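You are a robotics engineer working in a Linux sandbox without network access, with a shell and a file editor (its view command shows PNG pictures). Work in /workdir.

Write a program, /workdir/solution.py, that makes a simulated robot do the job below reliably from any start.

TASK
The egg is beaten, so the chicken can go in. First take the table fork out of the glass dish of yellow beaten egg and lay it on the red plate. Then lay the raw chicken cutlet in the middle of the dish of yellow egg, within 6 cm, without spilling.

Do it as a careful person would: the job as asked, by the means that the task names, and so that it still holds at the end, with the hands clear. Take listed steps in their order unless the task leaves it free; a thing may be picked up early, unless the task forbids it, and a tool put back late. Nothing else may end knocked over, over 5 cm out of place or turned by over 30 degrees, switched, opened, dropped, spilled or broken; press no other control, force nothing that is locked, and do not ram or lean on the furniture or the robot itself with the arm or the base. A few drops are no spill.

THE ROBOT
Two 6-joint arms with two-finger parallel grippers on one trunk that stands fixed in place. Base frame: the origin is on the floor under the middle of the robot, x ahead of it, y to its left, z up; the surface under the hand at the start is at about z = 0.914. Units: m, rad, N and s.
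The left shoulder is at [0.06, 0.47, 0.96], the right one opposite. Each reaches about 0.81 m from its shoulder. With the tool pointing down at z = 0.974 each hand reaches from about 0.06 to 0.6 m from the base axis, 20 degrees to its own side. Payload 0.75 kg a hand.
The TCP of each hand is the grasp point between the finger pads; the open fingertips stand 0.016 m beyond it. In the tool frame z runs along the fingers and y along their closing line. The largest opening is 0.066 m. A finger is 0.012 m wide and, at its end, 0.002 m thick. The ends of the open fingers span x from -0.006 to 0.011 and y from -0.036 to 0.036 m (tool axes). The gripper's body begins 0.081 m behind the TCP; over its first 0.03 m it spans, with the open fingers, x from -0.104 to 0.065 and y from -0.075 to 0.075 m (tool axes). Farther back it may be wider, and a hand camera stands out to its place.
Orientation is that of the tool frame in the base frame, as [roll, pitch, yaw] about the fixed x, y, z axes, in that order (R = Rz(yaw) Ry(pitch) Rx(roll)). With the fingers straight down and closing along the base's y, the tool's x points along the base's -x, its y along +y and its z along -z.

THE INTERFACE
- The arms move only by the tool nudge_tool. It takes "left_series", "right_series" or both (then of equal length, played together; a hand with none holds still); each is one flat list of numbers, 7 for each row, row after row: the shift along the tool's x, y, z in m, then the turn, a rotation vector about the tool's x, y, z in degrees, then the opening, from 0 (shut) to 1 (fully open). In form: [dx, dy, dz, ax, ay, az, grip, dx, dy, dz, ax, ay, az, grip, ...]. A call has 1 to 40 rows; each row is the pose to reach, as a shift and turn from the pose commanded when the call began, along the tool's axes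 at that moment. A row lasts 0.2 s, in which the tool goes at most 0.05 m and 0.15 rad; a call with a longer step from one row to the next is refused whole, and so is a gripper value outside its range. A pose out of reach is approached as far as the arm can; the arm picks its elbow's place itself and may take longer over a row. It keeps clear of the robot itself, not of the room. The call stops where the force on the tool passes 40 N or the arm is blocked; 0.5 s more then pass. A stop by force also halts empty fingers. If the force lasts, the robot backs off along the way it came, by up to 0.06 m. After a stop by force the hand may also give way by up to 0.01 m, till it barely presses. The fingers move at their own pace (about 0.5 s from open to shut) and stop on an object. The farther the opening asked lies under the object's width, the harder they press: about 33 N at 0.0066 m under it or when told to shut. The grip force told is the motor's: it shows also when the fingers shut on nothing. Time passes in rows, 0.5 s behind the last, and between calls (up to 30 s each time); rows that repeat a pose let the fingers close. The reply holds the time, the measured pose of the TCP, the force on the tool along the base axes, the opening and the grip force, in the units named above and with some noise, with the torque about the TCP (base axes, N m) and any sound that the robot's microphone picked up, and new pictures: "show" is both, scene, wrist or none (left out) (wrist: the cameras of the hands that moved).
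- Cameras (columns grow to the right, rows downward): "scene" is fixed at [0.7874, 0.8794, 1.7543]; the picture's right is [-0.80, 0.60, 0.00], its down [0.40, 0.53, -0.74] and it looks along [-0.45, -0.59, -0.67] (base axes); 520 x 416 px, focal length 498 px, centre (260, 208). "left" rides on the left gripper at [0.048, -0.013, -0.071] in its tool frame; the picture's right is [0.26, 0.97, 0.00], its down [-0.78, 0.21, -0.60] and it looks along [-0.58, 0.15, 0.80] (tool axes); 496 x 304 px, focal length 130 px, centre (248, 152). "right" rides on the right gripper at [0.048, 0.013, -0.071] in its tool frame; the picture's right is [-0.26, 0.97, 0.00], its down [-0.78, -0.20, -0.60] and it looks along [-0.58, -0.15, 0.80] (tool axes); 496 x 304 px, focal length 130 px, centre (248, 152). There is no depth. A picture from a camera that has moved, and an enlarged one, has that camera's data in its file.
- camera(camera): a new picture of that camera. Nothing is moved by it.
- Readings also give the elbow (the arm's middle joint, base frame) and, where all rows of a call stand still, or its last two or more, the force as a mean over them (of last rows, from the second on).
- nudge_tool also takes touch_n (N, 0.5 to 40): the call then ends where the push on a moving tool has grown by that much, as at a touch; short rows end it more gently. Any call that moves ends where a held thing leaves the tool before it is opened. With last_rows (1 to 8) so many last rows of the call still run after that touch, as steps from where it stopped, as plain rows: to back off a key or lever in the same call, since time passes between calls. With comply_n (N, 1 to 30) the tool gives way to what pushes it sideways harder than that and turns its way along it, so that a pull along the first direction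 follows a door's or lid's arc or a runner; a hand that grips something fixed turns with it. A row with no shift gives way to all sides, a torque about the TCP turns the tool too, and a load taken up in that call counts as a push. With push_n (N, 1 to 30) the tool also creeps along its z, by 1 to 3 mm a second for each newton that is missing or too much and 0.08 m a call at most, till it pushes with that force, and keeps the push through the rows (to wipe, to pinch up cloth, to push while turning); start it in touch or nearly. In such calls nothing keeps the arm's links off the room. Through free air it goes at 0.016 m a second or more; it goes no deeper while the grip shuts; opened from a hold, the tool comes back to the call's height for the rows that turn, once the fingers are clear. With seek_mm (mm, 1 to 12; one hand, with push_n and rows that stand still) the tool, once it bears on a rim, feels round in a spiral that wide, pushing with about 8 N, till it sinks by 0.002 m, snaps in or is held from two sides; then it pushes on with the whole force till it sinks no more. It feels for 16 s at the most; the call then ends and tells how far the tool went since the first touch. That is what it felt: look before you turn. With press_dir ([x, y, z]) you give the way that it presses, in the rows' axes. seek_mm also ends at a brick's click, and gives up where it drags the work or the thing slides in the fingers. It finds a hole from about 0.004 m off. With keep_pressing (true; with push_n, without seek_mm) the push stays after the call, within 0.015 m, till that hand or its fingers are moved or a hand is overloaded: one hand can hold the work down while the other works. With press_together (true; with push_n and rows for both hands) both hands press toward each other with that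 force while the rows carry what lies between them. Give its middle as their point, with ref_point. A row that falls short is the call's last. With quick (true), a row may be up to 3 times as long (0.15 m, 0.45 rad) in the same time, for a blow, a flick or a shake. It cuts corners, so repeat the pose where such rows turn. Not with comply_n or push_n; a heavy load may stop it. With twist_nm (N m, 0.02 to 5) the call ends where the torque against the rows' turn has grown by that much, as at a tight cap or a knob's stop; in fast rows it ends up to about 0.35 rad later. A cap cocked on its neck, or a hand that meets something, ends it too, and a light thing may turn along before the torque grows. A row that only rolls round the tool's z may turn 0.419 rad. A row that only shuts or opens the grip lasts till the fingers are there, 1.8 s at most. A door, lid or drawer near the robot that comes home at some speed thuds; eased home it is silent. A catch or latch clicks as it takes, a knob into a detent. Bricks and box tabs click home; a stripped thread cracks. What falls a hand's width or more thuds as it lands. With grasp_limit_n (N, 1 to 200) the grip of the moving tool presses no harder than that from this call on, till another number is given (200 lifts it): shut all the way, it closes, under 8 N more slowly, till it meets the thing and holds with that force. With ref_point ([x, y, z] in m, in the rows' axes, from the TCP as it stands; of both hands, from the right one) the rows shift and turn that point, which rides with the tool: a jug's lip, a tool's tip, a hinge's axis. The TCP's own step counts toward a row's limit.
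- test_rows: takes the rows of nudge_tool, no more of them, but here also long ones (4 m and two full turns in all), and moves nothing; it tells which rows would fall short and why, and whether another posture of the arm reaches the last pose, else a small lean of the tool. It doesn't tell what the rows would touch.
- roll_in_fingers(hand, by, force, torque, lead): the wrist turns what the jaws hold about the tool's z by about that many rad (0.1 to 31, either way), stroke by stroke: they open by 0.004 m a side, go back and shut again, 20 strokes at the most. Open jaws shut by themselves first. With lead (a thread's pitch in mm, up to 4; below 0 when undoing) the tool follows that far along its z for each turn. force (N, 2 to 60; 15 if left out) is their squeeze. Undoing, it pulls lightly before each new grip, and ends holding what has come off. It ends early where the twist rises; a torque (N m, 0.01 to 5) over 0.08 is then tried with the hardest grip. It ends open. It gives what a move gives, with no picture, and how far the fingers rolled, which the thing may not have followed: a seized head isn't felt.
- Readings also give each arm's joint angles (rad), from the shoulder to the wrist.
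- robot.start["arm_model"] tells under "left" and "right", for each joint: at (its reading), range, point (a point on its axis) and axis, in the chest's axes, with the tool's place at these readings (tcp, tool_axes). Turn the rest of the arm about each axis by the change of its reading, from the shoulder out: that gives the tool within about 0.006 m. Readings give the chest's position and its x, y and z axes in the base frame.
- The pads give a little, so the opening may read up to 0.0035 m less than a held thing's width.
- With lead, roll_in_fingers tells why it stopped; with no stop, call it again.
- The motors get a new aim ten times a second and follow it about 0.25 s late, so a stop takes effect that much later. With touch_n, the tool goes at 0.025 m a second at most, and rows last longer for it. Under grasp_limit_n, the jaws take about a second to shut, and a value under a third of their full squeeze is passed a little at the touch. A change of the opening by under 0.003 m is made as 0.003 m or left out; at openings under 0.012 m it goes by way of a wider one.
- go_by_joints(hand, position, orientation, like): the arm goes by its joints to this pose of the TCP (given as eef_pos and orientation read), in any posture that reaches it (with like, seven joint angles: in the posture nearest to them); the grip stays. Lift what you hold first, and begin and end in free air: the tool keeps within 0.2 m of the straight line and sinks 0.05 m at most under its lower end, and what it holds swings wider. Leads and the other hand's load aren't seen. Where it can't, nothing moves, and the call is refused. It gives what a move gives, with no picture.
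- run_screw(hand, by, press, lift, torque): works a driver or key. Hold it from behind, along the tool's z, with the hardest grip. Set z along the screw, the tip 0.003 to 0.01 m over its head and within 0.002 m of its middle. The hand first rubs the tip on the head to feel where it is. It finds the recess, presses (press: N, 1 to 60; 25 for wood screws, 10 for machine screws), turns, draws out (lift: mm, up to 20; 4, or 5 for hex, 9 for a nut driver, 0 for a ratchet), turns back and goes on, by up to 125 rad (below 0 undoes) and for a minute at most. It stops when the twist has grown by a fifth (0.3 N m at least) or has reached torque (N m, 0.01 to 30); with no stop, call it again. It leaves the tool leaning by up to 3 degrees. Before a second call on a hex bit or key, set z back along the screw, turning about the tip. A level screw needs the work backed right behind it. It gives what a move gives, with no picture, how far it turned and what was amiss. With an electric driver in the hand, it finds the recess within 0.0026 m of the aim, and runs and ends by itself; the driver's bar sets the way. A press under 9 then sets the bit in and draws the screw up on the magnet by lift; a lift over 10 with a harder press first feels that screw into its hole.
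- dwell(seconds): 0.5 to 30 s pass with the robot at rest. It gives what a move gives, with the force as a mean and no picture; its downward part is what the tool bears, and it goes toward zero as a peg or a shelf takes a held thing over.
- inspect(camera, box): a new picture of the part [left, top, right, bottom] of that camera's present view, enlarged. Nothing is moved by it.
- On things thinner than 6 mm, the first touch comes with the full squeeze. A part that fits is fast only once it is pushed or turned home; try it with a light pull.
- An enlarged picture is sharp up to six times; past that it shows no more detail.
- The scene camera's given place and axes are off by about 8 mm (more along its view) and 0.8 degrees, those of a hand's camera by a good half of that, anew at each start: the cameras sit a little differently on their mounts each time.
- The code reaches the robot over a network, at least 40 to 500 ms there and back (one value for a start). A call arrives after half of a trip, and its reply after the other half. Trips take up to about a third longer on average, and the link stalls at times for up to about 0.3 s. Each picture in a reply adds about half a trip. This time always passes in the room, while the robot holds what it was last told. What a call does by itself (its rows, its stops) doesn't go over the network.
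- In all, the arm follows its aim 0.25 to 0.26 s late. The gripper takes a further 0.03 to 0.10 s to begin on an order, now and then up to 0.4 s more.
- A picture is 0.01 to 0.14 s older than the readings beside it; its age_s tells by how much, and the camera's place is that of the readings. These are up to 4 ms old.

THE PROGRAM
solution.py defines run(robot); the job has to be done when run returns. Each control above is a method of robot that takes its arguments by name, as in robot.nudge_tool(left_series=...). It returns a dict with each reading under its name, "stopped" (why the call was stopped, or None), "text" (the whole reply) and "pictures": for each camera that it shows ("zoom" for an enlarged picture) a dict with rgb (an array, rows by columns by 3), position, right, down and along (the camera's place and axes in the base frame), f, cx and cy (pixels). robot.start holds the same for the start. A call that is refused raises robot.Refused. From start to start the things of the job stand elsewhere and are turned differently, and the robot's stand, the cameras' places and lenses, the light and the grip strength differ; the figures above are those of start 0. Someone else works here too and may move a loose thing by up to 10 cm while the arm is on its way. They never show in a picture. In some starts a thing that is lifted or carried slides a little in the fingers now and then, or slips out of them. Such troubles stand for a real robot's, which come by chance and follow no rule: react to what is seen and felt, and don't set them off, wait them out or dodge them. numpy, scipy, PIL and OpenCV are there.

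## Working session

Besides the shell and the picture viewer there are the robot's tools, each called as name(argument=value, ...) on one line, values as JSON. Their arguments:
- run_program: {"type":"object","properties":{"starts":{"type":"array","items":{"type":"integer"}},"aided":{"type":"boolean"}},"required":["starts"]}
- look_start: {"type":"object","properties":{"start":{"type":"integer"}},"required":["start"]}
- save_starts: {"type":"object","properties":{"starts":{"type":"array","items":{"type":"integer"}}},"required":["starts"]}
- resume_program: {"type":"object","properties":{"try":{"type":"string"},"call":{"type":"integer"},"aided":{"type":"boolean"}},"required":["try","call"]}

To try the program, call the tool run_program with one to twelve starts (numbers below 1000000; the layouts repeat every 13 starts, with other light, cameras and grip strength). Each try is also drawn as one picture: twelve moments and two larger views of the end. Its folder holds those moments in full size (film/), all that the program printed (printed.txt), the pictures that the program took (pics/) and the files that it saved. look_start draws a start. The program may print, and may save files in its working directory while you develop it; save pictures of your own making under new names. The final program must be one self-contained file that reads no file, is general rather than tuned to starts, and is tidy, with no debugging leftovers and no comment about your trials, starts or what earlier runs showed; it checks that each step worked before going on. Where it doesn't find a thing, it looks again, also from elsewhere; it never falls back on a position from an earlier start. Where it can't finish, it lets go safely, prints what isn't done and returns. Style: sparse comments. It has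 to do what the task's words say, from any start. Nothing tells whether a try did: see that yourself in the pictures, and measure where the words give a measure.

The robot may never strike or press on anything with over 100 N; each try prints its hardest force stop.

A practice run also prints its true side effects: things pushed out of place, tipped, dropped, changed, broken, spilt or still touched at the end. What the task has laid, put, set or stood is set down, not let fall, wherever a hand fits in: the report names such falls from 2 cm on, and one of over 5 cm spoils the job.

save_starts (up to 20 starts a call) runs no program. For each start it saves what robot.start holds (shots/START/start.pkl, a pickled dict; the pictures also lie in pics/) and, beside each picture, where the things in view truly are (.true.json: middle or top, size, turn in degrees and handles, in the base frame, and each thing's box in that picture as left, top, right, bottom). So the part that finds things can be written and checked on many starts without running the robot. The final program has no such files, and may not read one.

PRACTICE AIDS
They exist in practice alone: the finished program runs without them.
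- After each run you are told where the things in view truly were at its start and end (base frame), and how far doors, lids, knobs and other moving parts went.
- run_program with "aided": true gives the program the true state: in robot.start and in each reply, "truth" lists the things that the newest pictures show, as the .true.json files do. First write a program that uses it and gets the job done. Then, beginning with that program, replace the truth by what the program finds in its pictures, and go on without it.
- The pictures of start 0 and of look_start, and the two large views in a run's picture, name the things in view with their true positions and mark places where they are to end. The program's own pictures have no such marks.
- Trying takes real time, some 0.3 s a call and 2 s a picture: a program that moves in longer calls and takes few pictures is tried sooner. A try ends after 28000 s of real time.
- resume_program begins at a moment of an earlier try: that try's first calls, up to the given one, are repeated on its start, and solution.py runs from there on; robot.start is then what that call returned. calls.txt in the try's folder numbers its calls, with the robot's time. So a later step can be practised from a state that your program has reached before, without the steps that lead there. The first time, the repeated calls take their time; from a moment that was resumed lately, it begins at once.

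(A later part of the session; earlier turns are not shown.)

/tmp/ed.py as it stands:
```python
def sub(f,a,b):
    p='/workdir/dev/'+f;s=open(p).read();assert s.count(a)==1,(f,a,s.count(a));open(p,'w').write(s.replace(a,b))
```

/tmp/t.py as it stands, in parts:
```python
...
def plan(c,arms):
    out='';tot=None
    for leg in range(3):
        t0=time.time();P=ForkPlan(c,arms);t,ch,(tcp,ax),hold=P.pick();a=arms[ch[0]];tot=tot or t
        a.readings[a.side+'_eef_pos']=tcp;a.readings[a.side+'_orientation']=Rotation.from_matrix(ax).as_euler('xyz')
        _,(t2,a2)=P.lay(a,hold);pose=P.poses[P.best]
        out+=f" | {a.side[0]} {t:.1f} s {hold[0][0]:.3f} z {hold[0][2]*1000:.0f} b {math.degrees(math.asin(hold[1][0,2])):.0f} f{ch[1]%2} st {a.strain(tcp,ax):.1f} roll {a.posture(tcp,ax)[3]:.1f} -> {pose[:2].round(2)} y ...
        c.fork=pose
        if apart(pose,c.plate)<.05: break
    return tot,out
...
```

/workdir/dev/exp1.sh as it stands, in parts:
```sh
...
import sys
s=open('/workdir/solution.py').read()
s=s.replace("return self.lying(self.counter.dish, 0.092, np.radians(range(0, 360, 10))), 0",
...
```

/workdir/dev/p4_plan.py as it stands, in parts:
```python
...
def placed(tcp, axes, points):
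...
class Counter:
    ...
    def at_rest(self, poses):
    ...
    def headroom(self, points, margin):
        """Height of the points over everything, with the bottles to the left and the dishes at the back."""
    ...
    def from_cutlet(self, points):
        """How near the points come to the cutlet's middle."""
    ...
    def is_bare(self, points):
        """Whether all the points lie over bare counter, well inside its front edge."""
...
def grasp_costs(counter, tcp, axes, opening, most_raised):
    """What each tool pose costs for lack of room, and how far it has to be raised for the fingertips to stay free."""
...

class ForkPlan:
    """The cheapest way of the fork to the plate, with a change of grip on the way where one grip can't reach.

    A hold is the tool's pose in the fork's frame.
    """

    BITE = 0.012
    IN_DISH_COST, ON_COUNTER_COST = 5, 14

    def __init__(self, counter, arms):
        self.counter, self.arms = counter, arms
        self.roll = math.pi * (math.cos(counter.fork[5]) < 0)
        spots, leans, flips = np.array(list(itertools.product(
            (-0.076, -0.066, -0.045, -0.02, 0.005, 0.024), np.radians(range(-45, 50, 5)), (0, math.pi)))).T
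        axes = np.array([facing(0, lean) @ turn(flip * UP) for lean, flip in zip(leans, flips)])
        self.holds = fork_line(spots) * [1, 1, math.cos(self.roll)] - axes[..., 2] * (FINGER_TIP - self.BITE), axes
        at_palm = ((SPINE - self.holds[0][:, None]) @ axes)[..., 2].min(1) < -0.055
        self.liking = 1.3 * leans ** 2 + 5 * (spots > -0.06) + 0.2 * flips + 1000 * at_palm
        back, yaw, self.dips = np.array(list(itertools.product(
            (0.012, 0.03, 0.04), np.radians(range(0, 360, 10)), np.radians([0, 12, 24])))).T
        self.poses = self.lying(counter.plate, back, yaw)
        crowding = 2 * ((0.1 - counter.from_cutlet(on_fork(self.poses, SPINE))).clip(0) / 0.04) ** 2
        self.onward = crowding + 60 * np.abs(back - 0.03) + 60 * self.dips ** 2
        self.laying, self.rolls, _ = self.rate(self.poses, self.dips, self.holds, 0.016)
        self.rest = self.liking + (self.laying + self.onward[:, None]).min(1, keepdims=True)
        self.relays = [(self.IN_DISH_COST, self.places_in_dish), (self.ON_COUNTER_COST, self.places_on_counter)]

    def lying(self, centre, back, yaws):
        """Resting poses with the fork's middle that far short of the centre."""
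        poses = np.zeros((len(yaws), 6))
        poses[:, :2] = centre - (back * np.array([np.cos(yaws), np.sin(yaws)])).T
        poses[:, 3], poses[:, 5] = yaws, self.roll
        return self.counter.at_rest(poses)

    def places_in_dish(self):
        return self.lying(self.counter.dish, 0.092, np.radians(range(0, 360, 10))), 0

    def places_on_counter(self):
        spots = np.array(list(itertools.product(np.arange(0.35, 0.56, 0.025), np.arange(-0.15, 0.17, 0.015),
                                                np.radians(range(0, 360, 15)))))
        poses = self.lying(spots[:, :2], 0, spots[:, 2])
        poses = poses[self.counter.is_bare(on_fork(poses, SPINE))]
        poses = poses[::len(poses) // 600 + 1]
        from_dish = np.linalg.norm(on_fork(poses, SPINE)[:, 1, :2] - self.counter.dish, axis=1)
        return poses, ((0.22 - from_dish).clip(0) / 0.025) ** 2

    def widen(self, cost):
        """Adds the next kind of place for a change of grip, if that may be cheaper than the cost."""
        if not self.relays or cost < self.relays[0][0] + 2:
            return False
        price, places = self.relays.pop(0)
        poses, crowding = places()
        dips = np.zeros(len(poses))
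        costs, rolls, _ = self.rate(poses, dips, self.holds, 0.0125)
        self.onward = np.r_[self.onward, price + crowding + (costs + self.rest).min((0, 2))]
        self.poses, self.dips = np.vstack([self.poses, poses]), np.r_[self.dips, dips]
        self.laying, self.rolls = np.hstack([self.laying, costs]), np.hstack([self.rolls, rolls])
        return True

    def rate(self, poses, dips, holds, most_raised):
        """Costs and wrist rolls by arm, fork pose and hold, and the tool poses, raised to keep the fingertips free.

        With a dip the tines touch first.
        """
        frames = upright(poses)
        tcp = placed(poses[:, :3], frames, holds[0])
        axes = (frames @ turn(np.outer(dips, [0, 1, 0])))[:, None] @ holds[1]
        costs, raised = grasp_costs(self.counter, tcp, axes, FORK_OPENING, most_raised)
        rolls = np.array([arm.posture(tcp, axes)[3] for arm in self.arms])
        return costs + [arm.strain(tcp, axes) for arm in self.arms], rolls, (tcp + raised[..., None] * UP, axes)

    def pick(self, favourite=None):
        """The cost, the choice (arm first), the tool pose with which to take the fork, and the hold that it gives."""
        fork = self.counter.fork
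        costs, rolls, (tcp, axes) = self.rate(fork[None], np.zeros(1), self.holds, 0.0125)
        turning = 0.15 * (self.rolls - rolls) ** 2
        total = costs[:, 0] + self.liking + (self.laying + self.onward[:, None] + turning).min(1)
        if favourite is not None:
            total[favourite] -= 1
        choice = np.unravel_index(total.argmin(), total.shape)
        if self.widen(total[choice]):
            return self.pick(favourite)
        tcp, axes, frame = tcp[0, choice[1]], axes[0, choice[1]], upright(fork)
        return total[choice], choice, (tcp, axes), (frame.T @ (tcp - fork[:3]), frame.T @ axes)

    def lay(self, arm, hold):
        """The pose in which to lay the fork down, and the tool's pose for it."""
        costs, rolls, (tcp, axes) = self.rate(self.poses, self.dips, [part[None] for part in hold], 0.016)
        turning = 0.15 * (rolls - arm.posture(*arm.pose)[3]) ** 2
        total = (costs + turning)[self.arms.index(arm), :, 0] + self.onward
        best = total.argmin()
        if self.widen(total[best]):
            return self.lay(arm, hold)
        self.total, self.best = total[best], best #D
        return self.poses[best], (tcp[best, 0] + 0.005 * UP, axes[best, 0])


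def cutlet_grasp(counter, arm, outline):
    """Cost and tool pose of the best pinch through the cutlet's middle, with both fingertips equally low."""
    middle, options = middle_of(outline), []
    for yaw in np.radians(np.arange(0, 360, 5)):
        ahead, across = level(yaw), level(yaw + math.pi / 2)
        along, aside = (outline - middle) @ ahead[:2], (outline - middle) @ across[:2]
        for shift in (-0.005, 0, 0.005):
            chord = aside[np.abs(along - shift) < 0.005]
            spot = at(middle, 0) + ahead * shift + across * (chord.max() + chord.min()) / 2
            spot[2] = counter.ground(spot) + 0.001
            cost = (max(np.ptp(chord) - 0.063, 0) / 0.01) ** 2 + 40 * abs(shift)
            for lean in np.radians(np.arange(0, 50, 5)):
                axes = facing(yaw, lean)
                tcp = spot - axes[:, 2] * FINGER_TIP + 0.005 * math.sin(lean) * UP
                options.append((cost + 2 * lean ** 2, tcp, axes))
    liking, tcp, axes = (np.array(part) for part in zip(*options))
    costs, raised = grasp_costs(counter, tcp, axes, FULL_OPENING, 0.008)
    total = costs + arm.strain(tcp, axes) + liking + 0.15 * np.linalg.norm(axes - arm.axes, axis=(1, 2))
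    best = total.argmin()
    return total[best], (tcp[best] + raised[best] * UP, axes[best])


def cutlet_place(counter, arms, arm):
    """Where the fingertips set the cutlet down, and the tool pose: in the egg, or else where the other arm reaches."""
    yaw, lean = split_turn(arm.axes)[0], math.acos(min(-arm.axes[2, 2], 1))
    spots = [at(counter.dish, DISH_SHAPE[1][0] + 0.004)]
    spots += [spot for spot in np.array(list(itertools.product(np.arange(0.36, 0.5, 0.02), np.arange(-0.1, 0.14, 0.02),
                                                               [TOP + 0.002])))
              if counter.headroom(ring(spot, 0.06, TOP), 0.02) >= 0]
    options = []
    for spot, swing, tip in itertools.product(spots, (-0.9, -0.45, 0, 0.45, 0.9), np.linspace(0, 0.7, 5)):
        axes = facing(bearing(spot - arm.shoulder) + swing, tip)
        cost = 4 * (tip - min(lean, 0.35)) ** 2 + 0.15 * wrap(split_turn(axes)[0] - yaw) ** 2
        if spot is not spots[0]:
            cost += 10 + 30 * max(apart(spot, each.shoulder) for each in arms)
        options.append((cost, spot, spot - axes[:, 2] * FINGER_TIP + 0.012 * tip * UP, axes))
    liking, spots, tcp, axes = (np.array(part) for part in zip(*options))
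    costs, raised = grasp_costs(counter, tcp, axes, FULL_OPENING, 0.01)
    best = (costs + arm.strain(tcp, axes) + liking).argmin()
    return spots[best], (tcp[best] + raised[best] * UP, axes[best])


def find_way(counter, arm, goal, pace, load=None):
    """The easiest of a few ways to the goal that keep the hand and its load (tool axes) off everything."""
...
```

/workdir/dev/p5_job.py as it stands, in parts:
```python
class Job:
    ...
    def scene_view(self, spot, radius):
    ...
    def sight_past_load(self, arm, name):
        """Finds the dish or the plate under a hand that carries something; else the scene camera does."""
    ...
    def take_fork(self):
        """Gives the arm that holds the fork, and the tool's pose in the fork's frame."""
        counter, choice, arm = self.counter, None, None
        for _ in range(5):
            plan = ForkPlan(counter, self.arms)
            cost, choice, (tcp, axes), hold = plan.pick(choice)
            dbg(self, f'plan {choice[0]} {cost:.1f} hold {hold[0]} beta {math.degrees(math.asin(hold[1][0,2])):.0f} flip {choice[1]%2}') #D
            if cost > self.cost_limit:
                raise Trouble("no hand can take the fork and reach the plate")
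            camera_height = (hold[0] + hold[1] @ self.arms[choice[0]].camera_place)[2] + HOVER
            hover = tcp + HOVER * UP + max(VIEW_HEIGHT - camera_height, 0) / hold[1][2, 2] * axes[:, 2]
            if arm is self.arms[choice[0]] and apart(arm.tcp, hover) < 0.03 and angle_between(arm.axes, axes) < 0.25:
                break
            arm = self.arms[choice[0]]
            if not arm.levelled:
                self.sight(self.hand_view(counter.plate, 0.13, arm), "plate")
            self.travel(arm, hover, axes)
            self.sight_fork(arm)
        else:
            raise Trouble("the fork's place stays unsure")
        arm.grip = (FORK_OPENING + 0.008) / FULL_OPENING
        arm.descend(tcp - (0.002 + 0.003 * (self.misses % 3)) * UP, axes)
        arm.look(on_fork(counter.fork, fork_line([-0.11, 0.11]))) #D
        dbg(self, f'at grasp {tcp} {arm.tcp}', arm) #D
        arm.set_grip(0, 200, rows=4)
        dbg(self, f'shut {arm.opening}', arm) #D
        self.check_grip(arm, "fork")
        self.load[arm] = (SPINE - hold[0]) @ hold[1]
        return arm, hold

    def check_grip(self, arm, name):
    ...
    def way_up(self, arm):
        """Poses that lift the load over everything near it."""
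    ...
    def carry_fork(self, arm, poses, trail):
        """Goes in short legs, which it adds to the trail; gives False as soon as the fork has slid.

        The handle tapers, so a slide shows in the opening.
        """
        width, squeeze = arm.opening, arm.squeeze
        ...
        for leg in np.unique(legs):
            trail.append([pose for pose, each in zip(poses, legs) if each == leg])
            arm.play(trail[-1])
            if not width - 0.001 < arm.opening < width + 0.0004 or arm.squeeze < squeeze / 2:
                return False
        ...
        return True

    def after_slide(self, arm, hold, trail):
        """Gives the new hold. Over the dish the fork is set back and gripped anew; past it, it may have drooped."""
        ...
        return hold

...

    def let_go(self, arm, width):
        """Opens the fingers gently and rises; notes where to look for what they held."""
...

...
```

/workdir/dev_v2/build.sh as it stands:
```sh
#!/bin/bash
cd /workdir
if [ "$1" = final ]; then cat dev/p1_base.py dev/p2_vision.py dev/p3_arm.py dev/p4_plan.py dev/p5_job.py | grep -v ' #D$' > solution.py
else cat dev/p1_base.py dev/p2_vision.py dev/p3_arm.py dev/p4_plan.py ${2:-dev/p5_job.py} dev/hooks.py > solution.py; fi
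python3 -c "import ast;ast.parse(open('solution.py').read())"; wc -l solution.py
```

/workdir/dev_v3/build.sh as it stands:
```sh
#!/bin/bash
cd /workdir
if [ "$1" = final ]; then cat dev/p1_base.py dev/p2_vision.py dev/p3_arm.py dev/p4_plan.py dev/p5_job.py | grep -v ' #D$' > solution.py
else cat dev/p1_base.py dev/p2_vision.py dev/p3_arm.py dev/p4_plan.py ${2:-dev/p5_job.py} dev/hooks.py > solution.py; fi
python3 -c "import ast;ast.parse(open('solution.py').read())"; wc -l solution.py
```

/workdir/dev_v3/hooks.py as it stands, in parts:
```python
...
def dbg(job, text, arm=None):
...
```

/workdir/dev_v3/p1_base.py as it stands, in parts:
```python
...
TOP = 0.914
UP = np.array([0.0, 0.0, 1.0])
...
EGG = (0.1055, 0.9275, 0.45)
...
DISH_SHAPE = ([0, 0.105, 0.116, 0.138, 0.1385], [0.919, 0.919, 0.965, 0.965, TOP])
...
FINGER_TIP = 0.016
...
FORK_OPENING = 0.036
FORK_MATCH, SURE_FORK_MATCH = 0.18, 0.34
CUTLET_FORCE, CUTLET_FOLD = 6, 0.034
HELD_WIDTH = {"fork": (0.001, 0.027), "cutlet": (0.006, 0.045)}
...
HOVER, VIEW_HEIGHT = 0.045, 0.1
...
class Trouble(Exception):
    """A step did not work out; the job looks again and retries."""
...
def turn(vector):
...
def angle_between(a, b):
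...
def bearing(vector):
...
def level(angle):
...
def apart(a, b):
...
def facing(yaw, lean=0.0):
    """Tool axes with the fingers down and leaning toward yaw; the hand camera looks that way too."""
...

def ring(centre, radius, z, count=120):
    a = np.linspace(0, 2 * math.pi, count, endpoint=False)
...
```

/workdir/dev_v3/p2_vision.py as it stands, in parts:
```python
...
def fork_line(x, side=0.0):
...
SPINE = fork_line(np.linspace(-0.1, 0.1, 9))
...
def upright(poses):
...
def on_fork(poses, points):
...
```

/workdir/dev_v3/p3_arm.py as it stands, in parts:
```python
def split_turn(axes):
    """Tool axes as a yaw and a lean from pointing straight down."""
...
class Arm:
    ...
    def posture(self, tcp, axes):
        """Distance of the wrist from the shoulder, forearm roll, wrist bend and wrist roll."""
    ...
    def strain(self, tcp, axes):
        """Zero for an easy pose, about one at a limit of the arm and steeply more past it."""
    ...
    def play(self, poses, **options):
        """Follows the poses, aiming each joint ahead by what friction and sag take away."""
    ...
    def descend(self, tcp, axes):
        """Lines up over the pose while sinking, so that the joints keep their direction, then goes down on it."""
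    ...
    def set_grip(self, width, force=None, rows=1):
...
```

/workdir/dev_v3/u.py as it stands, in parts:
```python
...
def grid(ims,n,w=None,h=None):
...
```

```bash
cd /workdir; export OMP_NUM_THREADS=1 OPENBLAS_NUM_THREADS=1; python3 - <<'E'
exec(open('/tmp/ed.py').read())
p='/workdir/dev/p4_plan.py';s=open(p).read()
a=s.index('class ForkPlan:');b=s.index('def cutlet_grasp')
new='''class ForkPlan:
    """The cheapest way of the fork to the plate, with a change of grip on the way where one grip can't reach.

    A hold is the tool's pose in the fork's frame.
    """

    BITE = 0.012
    IN_DISH_COST, ON_COUNTER_COST = 5, 14

    def __init__(self, counter, arms):
        self.counter, self.arms = counter, arms
        self.roll = math.pi * (math.cos(counter.fork[5]) < 0)
        spots, leans, flips = grid((-0.076, -0.066, -0.045, -0.02, 0.005, 0.024), np.radians(range(-45, 50, 5)),
                                   (0, math.pi))
        axes = np.array([facing(0, lean) @ turn(flip * UP) for lean, flip in zip(leans, flips)])
        self.holds = fork_line(spots) * [1, 1, math.cos(self.roll)] - axes[..., 2] * (FINGER_TIP - self.BITE), axes
        at_palm = ((SPINE - self.holds[0][:, None]) @ axes)[..., 2].min(1) < -0.055
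        self.liking = 1.3 * leans ** 2 + 5 * (spots > -0.06) + 0.2 * flips + 1000 * at_palm
        back, yaws = grid((0.012, 0.03, 0.04), np.radians(range(0, 360, 10)))
        self.poses = self.lying(counter.plate, yaws, back)
        crowding = 2 * ((0.1 - counter.from_cutlet(on_fork(self.poses, SPINE))).clip(0) / 0.04) ** 2
        self.onward = crowding + 60 * np.abs(back - 0.03)
        self.laying, self.rolls, _ = self.rate(self.poses, self.holds, 0.016)
        self.last_leg = self.liking + (self.laying + self.onward[:, None]).min(1, keepdims=True)
        self.relays = [(self.IN_DISH_COST, self.places_in_dish), (self.ON_COUNTER_COST, self.places_on_counter)]

    def lying(self, centre, yaws, back=0.0, aside=0.0):
        """Resting poses with the fork's middle that far short of the centre and to its side."""
        cos, sin = np.cos(yaws), np.sin(yaws)
        poses = np.zeros((len(yaws), 6))
        poses[:, :2] = centre - np.stack([back * cos + aside * sin, back * sin - aside * cos], 1)
        poses[:, 3], poses[:, 5] = yaws, self.roll
        return self.counter.at_rest(poses)

    def places_in_dish(self):
        """Leaning askew on the rim, where the fork slides in least."""
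        aside, yaws = grid((-0.04, 0.04), np.radians(range(0, 360, 10)))
        return self.lying(self.counter.dish, yaws, 0.072, aside), 0

    def places_on_counter(self):
        x, y, yaws = grid(np.arange(0.35, 0.56, 0.025), np.arange(-0.15, 0.17, 0.015), np.radians(range(0, 360, 15)))
        poses = self.lying(np.stack([x, y], 1), yaws)
        poses = poses[self.counter.is_bare(on_fork(poses, SPINE))]
        poses = poses[::len(poses) // 600 + 1]
        from_dish = np.linalg.norm(on_fork(poses, SPINE)[:, 1, :2] - self.counter.dish, axis=1)
        return poses, ((0.22 - from_dish).clip(0) / 0.025) ** 2

    def widen(self, cost):
        """Adds the next kind of place for a change of grip, if that may come cheaper than the cost."""
        if not self.relays or cost < self.relays[0][0] + 2:
            return False
        price, places = self.relays.pop(0)
        poses, crowding = places()
        if len(poses):
            costs, rolls, _ = self.rate(poses, self.holds, 0.0125)
            self.poses = np.vstack([self.poses, poses])
            self.onward = np.r_[self.onward, price + crowding + (costs + self.last_leg).min((0, 2))]
            self.laying, self.rolls = np.hstack([self.laying, costs]), np.hstack([self.rolls, rolls])
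        return True

    def rate(self, poses, holds, most_raised):
        """Costs and wrist rolls by arm, fork pose and hold, and the tool poses, raised to keep the fingertips free."""
        frames = upright(poses)
        tcp, axes = placed(poses[:, :3], frames, holds[0]), frames[:, None] @ holds[1]
        costs, raised = grasp_costs(self.counter, tcp, axes, FORK_OPENING, most_raised)
        rolls = np.array([arm.posture(tcp, axes)[3] for arm in self.arms])
        return costs + [arm.strain(tcp, axes) for arm in self.arms], rolls, (tcp + raised[..., None] * UP, axes)

    def pick(self, favourite=None):
        """The cost, the choice (arm first), the tool pose with which to take the fork, and the hold that it gives."""
        fork = self.counter.fork
        costs, rolls, (tcp, axes) = self.rate(fork[None], self.holds, 0.0125)
        turning = 0.15 * (self.rolls - rolls) ** 2
        total = costs[:, 0] + self.liking + (self.laying + self.onward[:, None] + turning).min(1)
        if favourite is not None:
            total[favourite] -= 1
        choice = np.unravel_index(total.argmin(), total.shape)
        if self.widen(total[choice]):
            return self.pick(favourite)
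        tcp, axes, frame = tcp[0, choice[1]], axes[0, choice[1]], upright(fork)
        return total[choice], choice, (tcp, axes), (frame.T @ (tcp - fork[:3]), frame.T @ axes)

    def lay(self, arm, hold):
        """The pose in which to lay the fork down, and the tool's pose for it."""
        costs, rolls, (tcp, axes) = self.rate(self.poses, [part[None] for part in hold], 0.016)
        turning = 0.15 * (rolls - arm.posture(*arm.pose)[3]) ** 2
        total = (costs + turning)[self.arms.index(arm), :, 0] + self.onward
        best = total.argmin()
        if self.widen(total[best]):
            return self.lay(arm, hold)
        self.total, self.best = total[best], best #D
        return self.poses[best], (tcp[best, 0] + 0.004 * UP, axes[best, 0])


'''
open(p,'w').write(s[:a]+new+s[b:])
sub('p1_base.py','''def split_turn(axes):''','''def grid(*values):
    """Every combination of the values, as one array for each kind."""
    return np.array(list(itertools.product(*values))).T


def split_turn(axes):''')
sub('p4_plan.py','''    spots += [spot for spot in np.array(list(itertools.product(np.arange(0.36, 0.5, 0.02), np.arange(-0.1, 0.14, 0.02),
                                                               [TOP + 0.002])))
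''','''    spots += [spot for spot in grid(np.arange(0.36, 0.5, 0.02), np.arange(-0.1, 0.14, 0.02), [TOP + 0.002]).T
''')
p='/workdir/dev/p5_job.py';s=open(p).read()
a=s.index('    def after_slide');b=s.index('    def let_go')
new='''    def after_slide(self, arm, trail):
        """Over the dish the fork is set back and gripped anew. Past it, room is left for its tines to hang down."""
        dbg(self, f'slid_fork {arm.opening} {arm.squeeze} leg {len(trail)}', arm) #D
        arm.set_grip(0, rows=4)
        if apart(placed(*trail[-2][-1], self.load[arm])[-1], self.counter.dish) < DISH_SHAPE[0][2]:
            arm.set_grip(0, LIGHT_GRIP)
            arm.play([pose for leg in trail for pose in leg][::-1])
            del trail[1:]
            arm.set_grip(0, FULL_GRIP, rows=4)
            dbg(self, f'back_fork {arm.opening}', arm) #D
            self.check_grip(arm, "fork")
            return
        spine = self.load[arm][-len(SPINE):]
        tines = arm.axes @ spine[-1]
        length = np.linalg.norm(tines)
        droop = math.asin(min((arm.tcp[2] - TOP) / length, 0.9)) + math.asin(tines[2] / length)
        hinge = arm.axes.T @ level(bearing(tines) + math.pi / 2)
        self.load[arm] = np.vstack([spine @ turn(droop * hinge).T, spine])

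    def lay_fork(self, arm, hold):
        trail, sighted = [[(arm.tcp + 0.004 * UP, arm.axes)]], False
        steady = self.carry_fork(arm, self.way_up(arm), trail)
        for _ in range(8):
            if not steady:
                self.after_slide(arm, trail)
                steady = self.carry_fork(arm, self.way_up(arm), trail)
                continue
            plan = ForkPlan(self.counter, self.arms)
            place, (tcp, axes) = plan.lay(arm, hold)
            dbg(self, f'lay {plan.poses[plan.best]} {plan.total:.1f}') #D
            if sighted and apart(arm.tcp, tcp) < 0.04 and angle_between(arm.axes, axes) < 0.3:
                break
            hover = HOVER - min(self.counter.headroom(placed(tcp, axes, self.load[arm]), 0), 0)
            way = find_way(self.counter, arm, (tcp + hover * UP, axes), 0.014, self.load[arm])
            sighted = steady = self.carry_fork(arm, way, trail)
            if steady:
                self.sight_past_load(arm, "dish" if apart(place, self.counter.dish) < EGG[0] else "plate")
        else:
            raise Trouble("the fork did not reach the plate")
        if len(self.load[arm]) > len(SPINE):
            # Hanging tines touch first, and the light grip lets them turn up.
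            arm.set_grip(0, 2 * LIGHT_GRIP)
        arm.descend(tcp, axes)
        self.check_grip(arm, "fork")
        self.not_set_down.discard("fork")
        arm.set_grip(0, LIGHT_GRIP / 2, rows=7)
        self.scene_view(plan.poses[plan.best], 0.13) #D
        dbg(self, f'at lay {tcp} {arm.tcp} {arm.opening}', arm) #D
        self.let_go(arm, FORK_OPENING)

'''
s=s[:a]+new+s[b:]
s=s.replace("arm.set_grip(0, 200, rows=4)","arm.set_grip(0, FULL_GRIP, rows=4)")
open(p,'w').write(s)
sub('p1_base.py','CUTLET_FORCE, CUTLET_FOLD = 6, 0.034','FULL_GRIP, LIGHT_GRIP = 200, 4\nCUTLET_FORCE, CUTLET_FOLD = 6, 0.034')
t=open('/tmp/t.py').read().replace(' tip {math.degrees(P.dips[P.best]):.0f}','');open('/tmp/t.py','w').write(t)
E
python3 /tmp/t.py; dev/build.sh
```

```text
1356 solution.pyTraceback (most recent call last):
  File "<stdin>", line 100, in <module>
  File "<string>", line 2, in sub
AssertionError: ('p1_base.py', 'def split_turn(axes):', 0)
Traceback (most recent call last):
  File "/tmp/t.py", line 20, in <module>
    print(s,plan(*setup(s))[1])
            ~~~~^^^^^^^^^^^
  File "/tmp/t.py", line 5, in plan
    t0=time.time();P=ForkPlan(c,arms);t,ch,(tcp,ax),hold=P.pick();a=arms[ch[0]];tot=tot or t
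                     ~~~~~~~~^^^^^^^^
  File "p4_plan", line 80, in __init__
  File "/workdir/dev/u.py", line 6, in grid
    w=w or max(i.shape[1] for i in ims);h=h or max(i.shape[0] for i in ims)
                                               ~~~^^^^^^^^^^^^^^^^^^^^^^^^^
  File "/workdir/dev/u.py", line 6, in <genexpr>
    w=w or max(i.shape[1] for i in ims);h=h or max(i.shape[0] for i in ims)
                                                   ^^^^^^^
AttributeError: 'float' object has no attribute 'shape'
```

```bash
cd /workdir; export OMP_NUM_THREADS=1 OPENBLAS_NUM_THREADS=1; grep -n "def split_turn" dev/*.py; python3 - <<'E'
exec(open('/tmp/ed.py').read())
import re
p='/workdir/dev/p4_plan.py';s=open(p).read()
s=re.sub(r'\bgrid\(','all_of(',s);open(p,'w').write(s)
sub('p4_plan.py','''        spots, leans, flips = all_of((-0.076, -0.066, -0.045, -0.02, 0.005, 0.024), np.radians(range(-45, 50, 5)),
                                   (0, math.pi))''','''        spots, leans, flips = all_of((-0.076, -0.066, -0.045, -0.02, 0.005, 0.024), np.radians(range(-45, 50, 5)),
                                     (0, math.pi))''')
sub('p1_base.py','''def ring(centre''','''def all_of(*values):
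    """Every combination of the values, as one array for each kind."""
    return np.array(list(itertools.product(*values))).T


def ring(centre''')
sub('p4_plan.py','''    spots += [spot for spot in np.array(list(itertools.product(np.arange(0.36, 0.5, 0.02), np.arange(-0.1, 0.14, 0.02),
                                                               [TOP + 0.002])))
''','''    spots += [spot for spot in all_of(np.arange(0.36, 0.5, 0.02), np.arange(-0.1, 0.14, 0.02), [TOP + 0.002]).T
''')
p='/workdir/dev/p5_job.py';s=open(p).read()
a=s.index('    def after_slide');b=s.index('    def let_go')
new='''    def after_slide(self, arm, trail):
        """Over the dish the fork is set back and gripped anew. Past it, room is left for its tines to hang down."""
        dbg(self, f'slid_fork {arm.opening} {arm.squeeze} leg {len(trail)}', arm) #D
        arm.set_grip(0, rows=4)
        if apart(placed(*trail[-2][-1], self.load[arm])[-1], self.counter.dish) < DISH_SHAPE[0][2]:
            arm.set_grip(0, LIGHT_GRIP)
            arm.play([pose for leg in trail for pose in leg][::-1])
            del trail[1:]
            arm.set_grip(0, FULL_GRIP, rows=4)
            dbg(self, f'back_fork {arm.opening}', arm) #D
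            self.check_grip(arm, "fork")
            return
        spine = self.load[arm][-len(SPINE):]
        tines = arm.axes @ spine[-1]
        length = np.linalg.norm(tines)
        droop = math.asin(min((arm.tcp[2] - TOP) / length, 0.9)) + math.asin(tines[2] / length)
        hinge = arm.axes.T @ level(bearing(tines) + math.pi / 2)
        self.load[arm] = np.vstack([spine @ turn(droop * hinge).T, spine])

    def lay_fork(self, arm, hold):
        trail, sighted = [[(arm.tcp + 0.004 * UP, arm.axes)]], False
        steady = self.carry_fork(arm, self.way_up(arm), trail)
        for _ in range(8):
            if not steady:
                self.after_slide(arm, trail)
                steady = self.carry_fork(arm, self.way_up(arm), trail)
                continue
            plan = ForkPlan(self.counter, self.arms)
            place, (tcp, axes) = plan.lay(arm, hold)
            dbg(self, f'lay {plan.poses[plan.best]} {plan.total:.1f}') #D
            if sighted and apart(arm.tcp, tcp) < 0.04 and angle_between(arm.axes, axes) < 0.3:
                break
            hover = HOVER - min(self.counter.headroom(placed(tcp, axes, self.load[arm]), 0), 0)
            way = find_way(self.counter, arm, (tcp + hover * UP, axes), 0.014, self.load[arm])
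            sighted = steady = self.carry_fork(arm, way, trail)
            if steady:
                self.sight_past_load(arm, "dish" if apart(place, self.counter.dish) < EGG[0] else "plate")
        else:
            raise Trouble("the fork did not reach the plate")
        if len(self.load[arm]) > len(SPINE):
            # Hanging tines touch first, and the lighter grip lets them turn up.
            arm.set_grip(0, 2 * LIGHT_GRIP)
        arm.descend(tcp, axes)
        self.check_grip(arm, "fork")
        self.not_set_down.discard("fork")
        arm.set_grip(0, LIGHT_GRIP / 2, rows=7)
        self.scene_view(plan.poses[plan.best], 0.13) #D
        dbg(self, f'at lay {tcp} {arm.tcp} {arm.opening}', arm) #D
        self.let_go(arm, FORK_OPENING)

'''
s=s[:a]+new+s[b:]
s=s.replace("arm.set_grip(0, 200, rows=4)","arm.set_grip(0, FULL_GRIP, rows=4)")
open(p,'w').write(s)
sub('p1_base.py','CUTLET_FORCE, CUTLET_FOLD = 6, 0.034','FULL_GRIP, LIGHT_GRIP = 200, 4\nCUTLET_FORCE, CUTLET_FOLD = 6, 0.034')
t=open('/tmp/t.py').read().replace(' tip {math.degrees(P.dips[P.best]):.0f}','');open('/tmp/t.py','w').write(t)
E
python3 /tmp/t.py; dev/build.sh
```

```text
dev/p3_arm.py:1:def split_turn(axes):
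0  | l 7.2 s -0.075 z -1 b -15 f0 st 0.2 roll 2.6 -> [0.41 0.34] yaw 210 off 0.512 lean 33 st 0.0 cut 0.34 0.3s | l 2.5 s -0.079 z -2 b 45 f0 st 0.3 roll 2.5 -> [ 0.48 -0.14] yaw 290 off 0.030 lean 43 st 0.6 cut 0.09 0.2s
1  | l 0.4 s -0.077 z -1 b 20 f0 st 0.0 roll 1.6 -> [0.49 0.03] yaw 290 off 0.030 lean 18 st 0.1 cut 0.14 0.2s
2  | l 2.5 s -0.077 z -1 b 15 f1 st 0.0 roll 0.0 -> [0.49 0.  ] yaw 280 off 0.030 lean 13 st 0.9 cut 0.12 0.2s
3  | l 6.1 s -0.067 z -1 b 15 f0 st 0.0 roll 0.7 -> [ 0.49 -0.02] yaw 310 off 0.040 lean 11 st 6.9 cut 0.08 0.2s
4  | l 1.7 s -0.079 z -2 b 45 f0 st 0.0 roll -1.1 -> [ 0.51 -0.13] yaw 310 off 0.030 lean 43 st 0.6 cut 0.10 0.2s
5  | l 7.2 s -0.075 z -1 b -15 f0 st 0.2 roll 2.6 -> [0.37 0.33] yaw 310 off 0.433 lean 33 st 0.0 cut 0.26 0.3s | l 1.2 s -0.079 z -2 b 45 f0 st 0.0 roll 1.0 -> [ 0.52 -0.04] yaw 280 off 0.030 lean 43 st 0.3 cut 0.10 0.2s
6  | l 1.3 s -0.079 z -2 b 40 f0 st 0.2 roll 0.2 -> [ 0.47 -0.07] yaw 280 off 0.030 lean 38 st 0.2 cut 0.10 0.2s
7  | l 0.9 s -0.077 z -1 b 20 f0 st 0.0 roll -1.6 -> [0.52 0.02] yaw 310 off 0.030 lean 18 st 0.3 cut 0.11 0.2s
9  | l 2.7 s -0.079 z -2 b 45 f0 st 0.0 roll -2.1 -> [ 0.49 -0.14] yaw 290 off 0.030 lean 43 st 0.7 cut 0.09 0.2s
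10  | l 6.5 s -0.075 z -1 b -15 f0 st 0.0 roll 1.9 -> [0.36 0.35] yaw 310 off 0.469 lean 33 st 0.0 cut 0.28 0.3s | l 1.2 s -0.079 z -2 b 40 f0 st 0.0 roll 1.0 -> [ 0.54 -0.05] yaw 300 off 0.030 lean 38 st 0.3 cut 0.09 0.2s
11  | l 7.4 s -0.075 z -1 b -15 f0 st 0.1 roll 2.2 -> [0.33 0.25] yaw 310 off 0.444 lean 33 st 0.0 cut 0.23 0.3s | l 1.6 s -0.079 z -2 b 45 f0 st 0.1 roll 0.4 -> [ 0.49 -0.13] yaw 290 off 0.030 lean 43 st 0.7 cut 0.10 0.2s
12  | l 1.6 s -0.077 z -1 b 20 f0 st 0.0 roll 1.9 -> [ 0.5  -0.04] yaw 300 off 0.030 lean 18 st 0.9 cut 0.09 0.2s
1363 solution.py
```

```bash
cd /workdir; python3 - <<'E'
exec(open('/tmp/ed.py').read())
sub('p5_job.py',"""        if apart(placed(*trail[-2][-1], self.load[arm])[-1], self.counter.dish) < DISH_SHAPE[0][2]:
""","""        passed = [placed(*leg[-1], self.load[arm])[-1] for leg in trail[:-1]]
        if max(apart(spot, self.counter.dish) for spot in passed) < DISH_SHAPE[0][2]:
""")
E
cat > dev/force_droop.sh <<'E'
cd /workdir; dev/build.sh; python3 - <<'EOF2'
s=open('/workdir/solution.py').read()
a="            arm.play(trail[-1])\n"
assert s.count(a)==1
s=s.replace(a,a+"""            if not hasattr(self,'_d') and arm.tcp[1]<self.counter.dish[1]-0.13 and apart(placed(*arm.pose,self.load[arm])[-1],self.counter.dish)>0.2:
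                self._d=1;arm.set_grip(0,1,rows=7);arm.set_grip(0,1,rows=7)
                with contextlib.suppress(Slip): arm.set_grip(arm.opening+0.0001,rows=3)
                arm.set_grip(0,200,rows=4);self.scene_view(arm.tcp,0.2);return False
""")
open('/workdir/solution.py','w').write(s)
EOF2
E
bash dev/force_droop.sh
```

```text
1364 solution.py
```

run_program(starts=[144,147,150,152], aided=true)

```text
start 144: the program ran to its end; ended at 171 s after 105 calls; force stops 0; side effects: none; picture: runs/032_start144/film.png
truly, at the start (base frame, m): table fork middle [0.412, 0.394, 0.963], turned -92.0 degrees; red side plate middle [0.499, 0.004, 0.928], turned -2.0 degrees; chicken cutlet middle [0.357, 0.0, 0.921]; egg pie dish middle [0.366, 0.312, 0.94], turned -58.0 degrees; nozzle cap middle [0.336, 0.602, 1.096], turned -80.0 degrees; oil squeeze bottle middle [0.336, 0.602, 1.0], turned -80.0 degrees; nozzle cap middle [0.395, 0.61, 1.041], turned -80.0 degrees; vinegar squeeze bottle middle [0.395, 0.61, 0.972], turned -80.0 degrees; cayenne jar lid middle [0.559, 0.566, 1.014], turned -38.0 degrees; cayenne pepper jar middle [0.559, 0.566, 0.966], turned -38.0 degrees; olive oil bottle middle [0.354, 0.676, 1.015], turned -90.0 degrees
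truly, at the end (base frame, m): table fork middle [0.474, 0.03, 0.943], turned -49.0 degrees; red side plate middle [0.505, -0.004, 0.928], turned 2.0 degrees; chicken cutlet middle [0.371, 0.304, 0.926]; egg pie dish middle [0.366, 0.312, 0.94], turned -58.0 degrees; nozzle cap middle [0.336, 0.602, 1.096], turned -80.0 degrees; oil squeeze bottle middle [0.336, 0.602, 1.0], turned -80.0 degrees; nozzle cap middle [0.395, 0.61, 1.041], turned -80.0 degrees; olive oil bottle middle [0.354, 0.676, 1.015], turned -90.0 degrees; vinegar squeeze bottle middle [0.395, 0.61, 0.972], turned -80.0 degrees; cayenne jar lid middle [0.559, 0.566, 1.014], turned -38.0 degrees; cayenne pepper jar middle [0.559, 0.566, 0.966], turned -38.0 degrees
Looking again: the fork is not between the fingers

start 147: the program ran to its end; ended at 392 s after 192 calls; force stops 0; side effects: none; picture: runs/032_start147/film.png
truly, at the start (base frame, m): table fork middle [0.303, 0.27, 0.963], turned -10.0 degrees; red side plate middle [0.53, -0.151, 0.928], turned 95.0 degrees; chicken cutlet middle [0.357, 0.0, 0.921]; egg pie dish middle [0.378, 0.213, 0.94], turned 23.0 degrees; oil squeeze bottle middle [0.336, 0.602, 1.0], turned -80.0 degrees; nozzle cap middle [0.395, 0.61, 1.041], turned -80.0 degrees
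truly, at the end (base frame, m): table fork middle [0.52, -0.135, 0.937], turned -61.0 degrees; red side plate middle [0.53, -0.151, 0.928], turned 95.0 degrees; chicken cutlet middle [0.382, 0.207, 0.926]; egg pie dish middle [0.382, 0.211, 0.94], turned 28.0 degrees; oil squeeze bottle middle [0.336, 0.602, 1.0], turned -80.0 degrees; nozzle cap middle [0.395, 0.61, 1.041], turned -80.0 degrees; olive oil bottle middle [0.354, 0.676, 1.015], turned -90.0 degrees; vinegar squeeze bottle middle [0.395, 0.61, 0.972], turned -80.0 degrees; cayenne jar lid middle [0.56, 0.566, 1.014], turned -38.0 degrees; cayenne pepper jar middle [0.56, 0.566, 0.966], turned -38.0 degrees
truly, parts that move: utensil unit top drawer slides from 0 (shut) to 460 (open) mm: 0 at the start, 0 to 0 on the way, 0 at the end
Looking again: the fork is not between the fingers
Looking again: no hand can take the fork and reach the plate
Looking again: no hand can take the fork and reach the plate
Looking again: the fork is not between the fingers

start 150: the program ran to its end; ended at 496 s after 278 calls; force stops 0; side effects: none; picture: runs/032_start150/film.png
truly, at the start (base frame, m): table fork middle [0.354, 0.284, 0.963], turned 49.0 degrees; red side plate middle [0.539, -0.006, 0.928], turned 97.0 degrees; chicken cutlet middle [0.357, 0.05, 0.921]; egg pie dish middle [0.442, 0.319, 0.94], turned 83.0 degrees
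truly, at the end (base frame, m): table fork middle [0.5, -0.083, 0.949], turned -33.0 degrees; red side plate middle [0.519, -0.096, 0.928], turned 98.0 degrees; chicken cutlet middle [0.448, 0.314, 0.926]; egg pie dish middle [0.448, 0.321, 0.94], turned 85.0 degrees; nozzle cap middle [0.336, 0.652, 1.096], turned -80.0 degrees; oil squeeze bottle middle [0.336, 0.652, 1.0], turned -80.0 degrees; nozzle cap middle [0.395, 0.66, 1.041], turned -80.0 degrees; lid middle [0.354, 0.726, 1.109], turned -90.0 degrees; vinegar squeeze bottle middle [0.395, 0.66, 0.972], turned -80.0 degrees; olive oil bottle middle [0.354, 0.726, 1.015], turned -90.0 degrees; cayenne jar lid middle [0.559, 0.616, 1.014], turned -38.0 degrees; cayenne pepper jar middle [0.559, 0.616, 0.966], turned -38.0 degrees
truly, parts that move: utensil unit top drawer slides from 0 (shut) to 460 (open) mm: 0 at the start, 0 to 0 on the way, 0 at the end
Looking again: the fork is not between the fingers
Looking again: the left arm stopped in row 1 (left hand): the held thing left the tool; the commanded pose is now the measured one
Looking again: the fork's place stays unsure
Looking again: the left arm stopped in row 4 (left hand): the held thing left the tool; the commanded pose is now the measured one
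Looking again: the fork does not show where it was
Looking again: the left arm stopped in row 4 (left hand): the held thing left the tool; the commanded pose is now the measured one
Looking again: the left arm stopped in row 3 (left hand): the held thing left the tool; the commanded pose is now the measured one
Looking again: the left arm stopped in row 1 (left hand): the held thing left the tool; the commanded pose is now the measured one

start 152: the program ran to its end; ended at 256 s after 121 calls; force stops 0; side effects: none; picture: runs/032_start152/film.png
truly, at the start (base frame, m): table fork middle [0.304, 0.172, 0.963], turned 48.0 degrees; red side plate middle [0.496, -0.171, 0.928], turned 93.0 degrees; chicken cutlet middle [0.357, -0.05, 0.921]; egg pie dish middle [0.392, 0.206, 0.94], turned 82.0 degrees; nozzle cap middle [0.336, 0.552, 1.096], turned -80.0 degrees; oil squeeze bottle middle [0.336, 0.552, 1.0], turned -80.0 degrees
truly, at the end (base frame, m): table fork middle [0.457, -0.168, 0.946], turned -1.0 degrees; red side plate middle [0.496, -0.171, 0.928], turned 93.0 degrees; chicken cutlet middle [0.393, 0.204, 0.926]; egg pie dish middle [0.392, 0.206, 0.94], turned 82.0 degrees; nozzle cap middle [0.336, 0.552, 1.096], turned -80.0 degrees; oil squeeze bottle middle [0.336, 0.552, 1.0], turned -80.0 degrees; olive oil bottle middle [0.354, 0.626, 1.015], turned -90.0 degrees; vinegar squeeze bottle middle [0.395, 0.56, 0.972], turned -80.0 degrees; cayenne jar lid middle [0.559, 0.516, 1.014], turned -38.0 degrees; cayenne pepper jar middle [0.559, 0.516, 0.966], turned -38.0 degrees
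truly, parts that move: utensil unit top drawer slides from 0 (shut) to 460 (open) mm: 0 at the start, 0 to 0 on the way, 0 at the end
Looking again: the fork is not between the fingers
```

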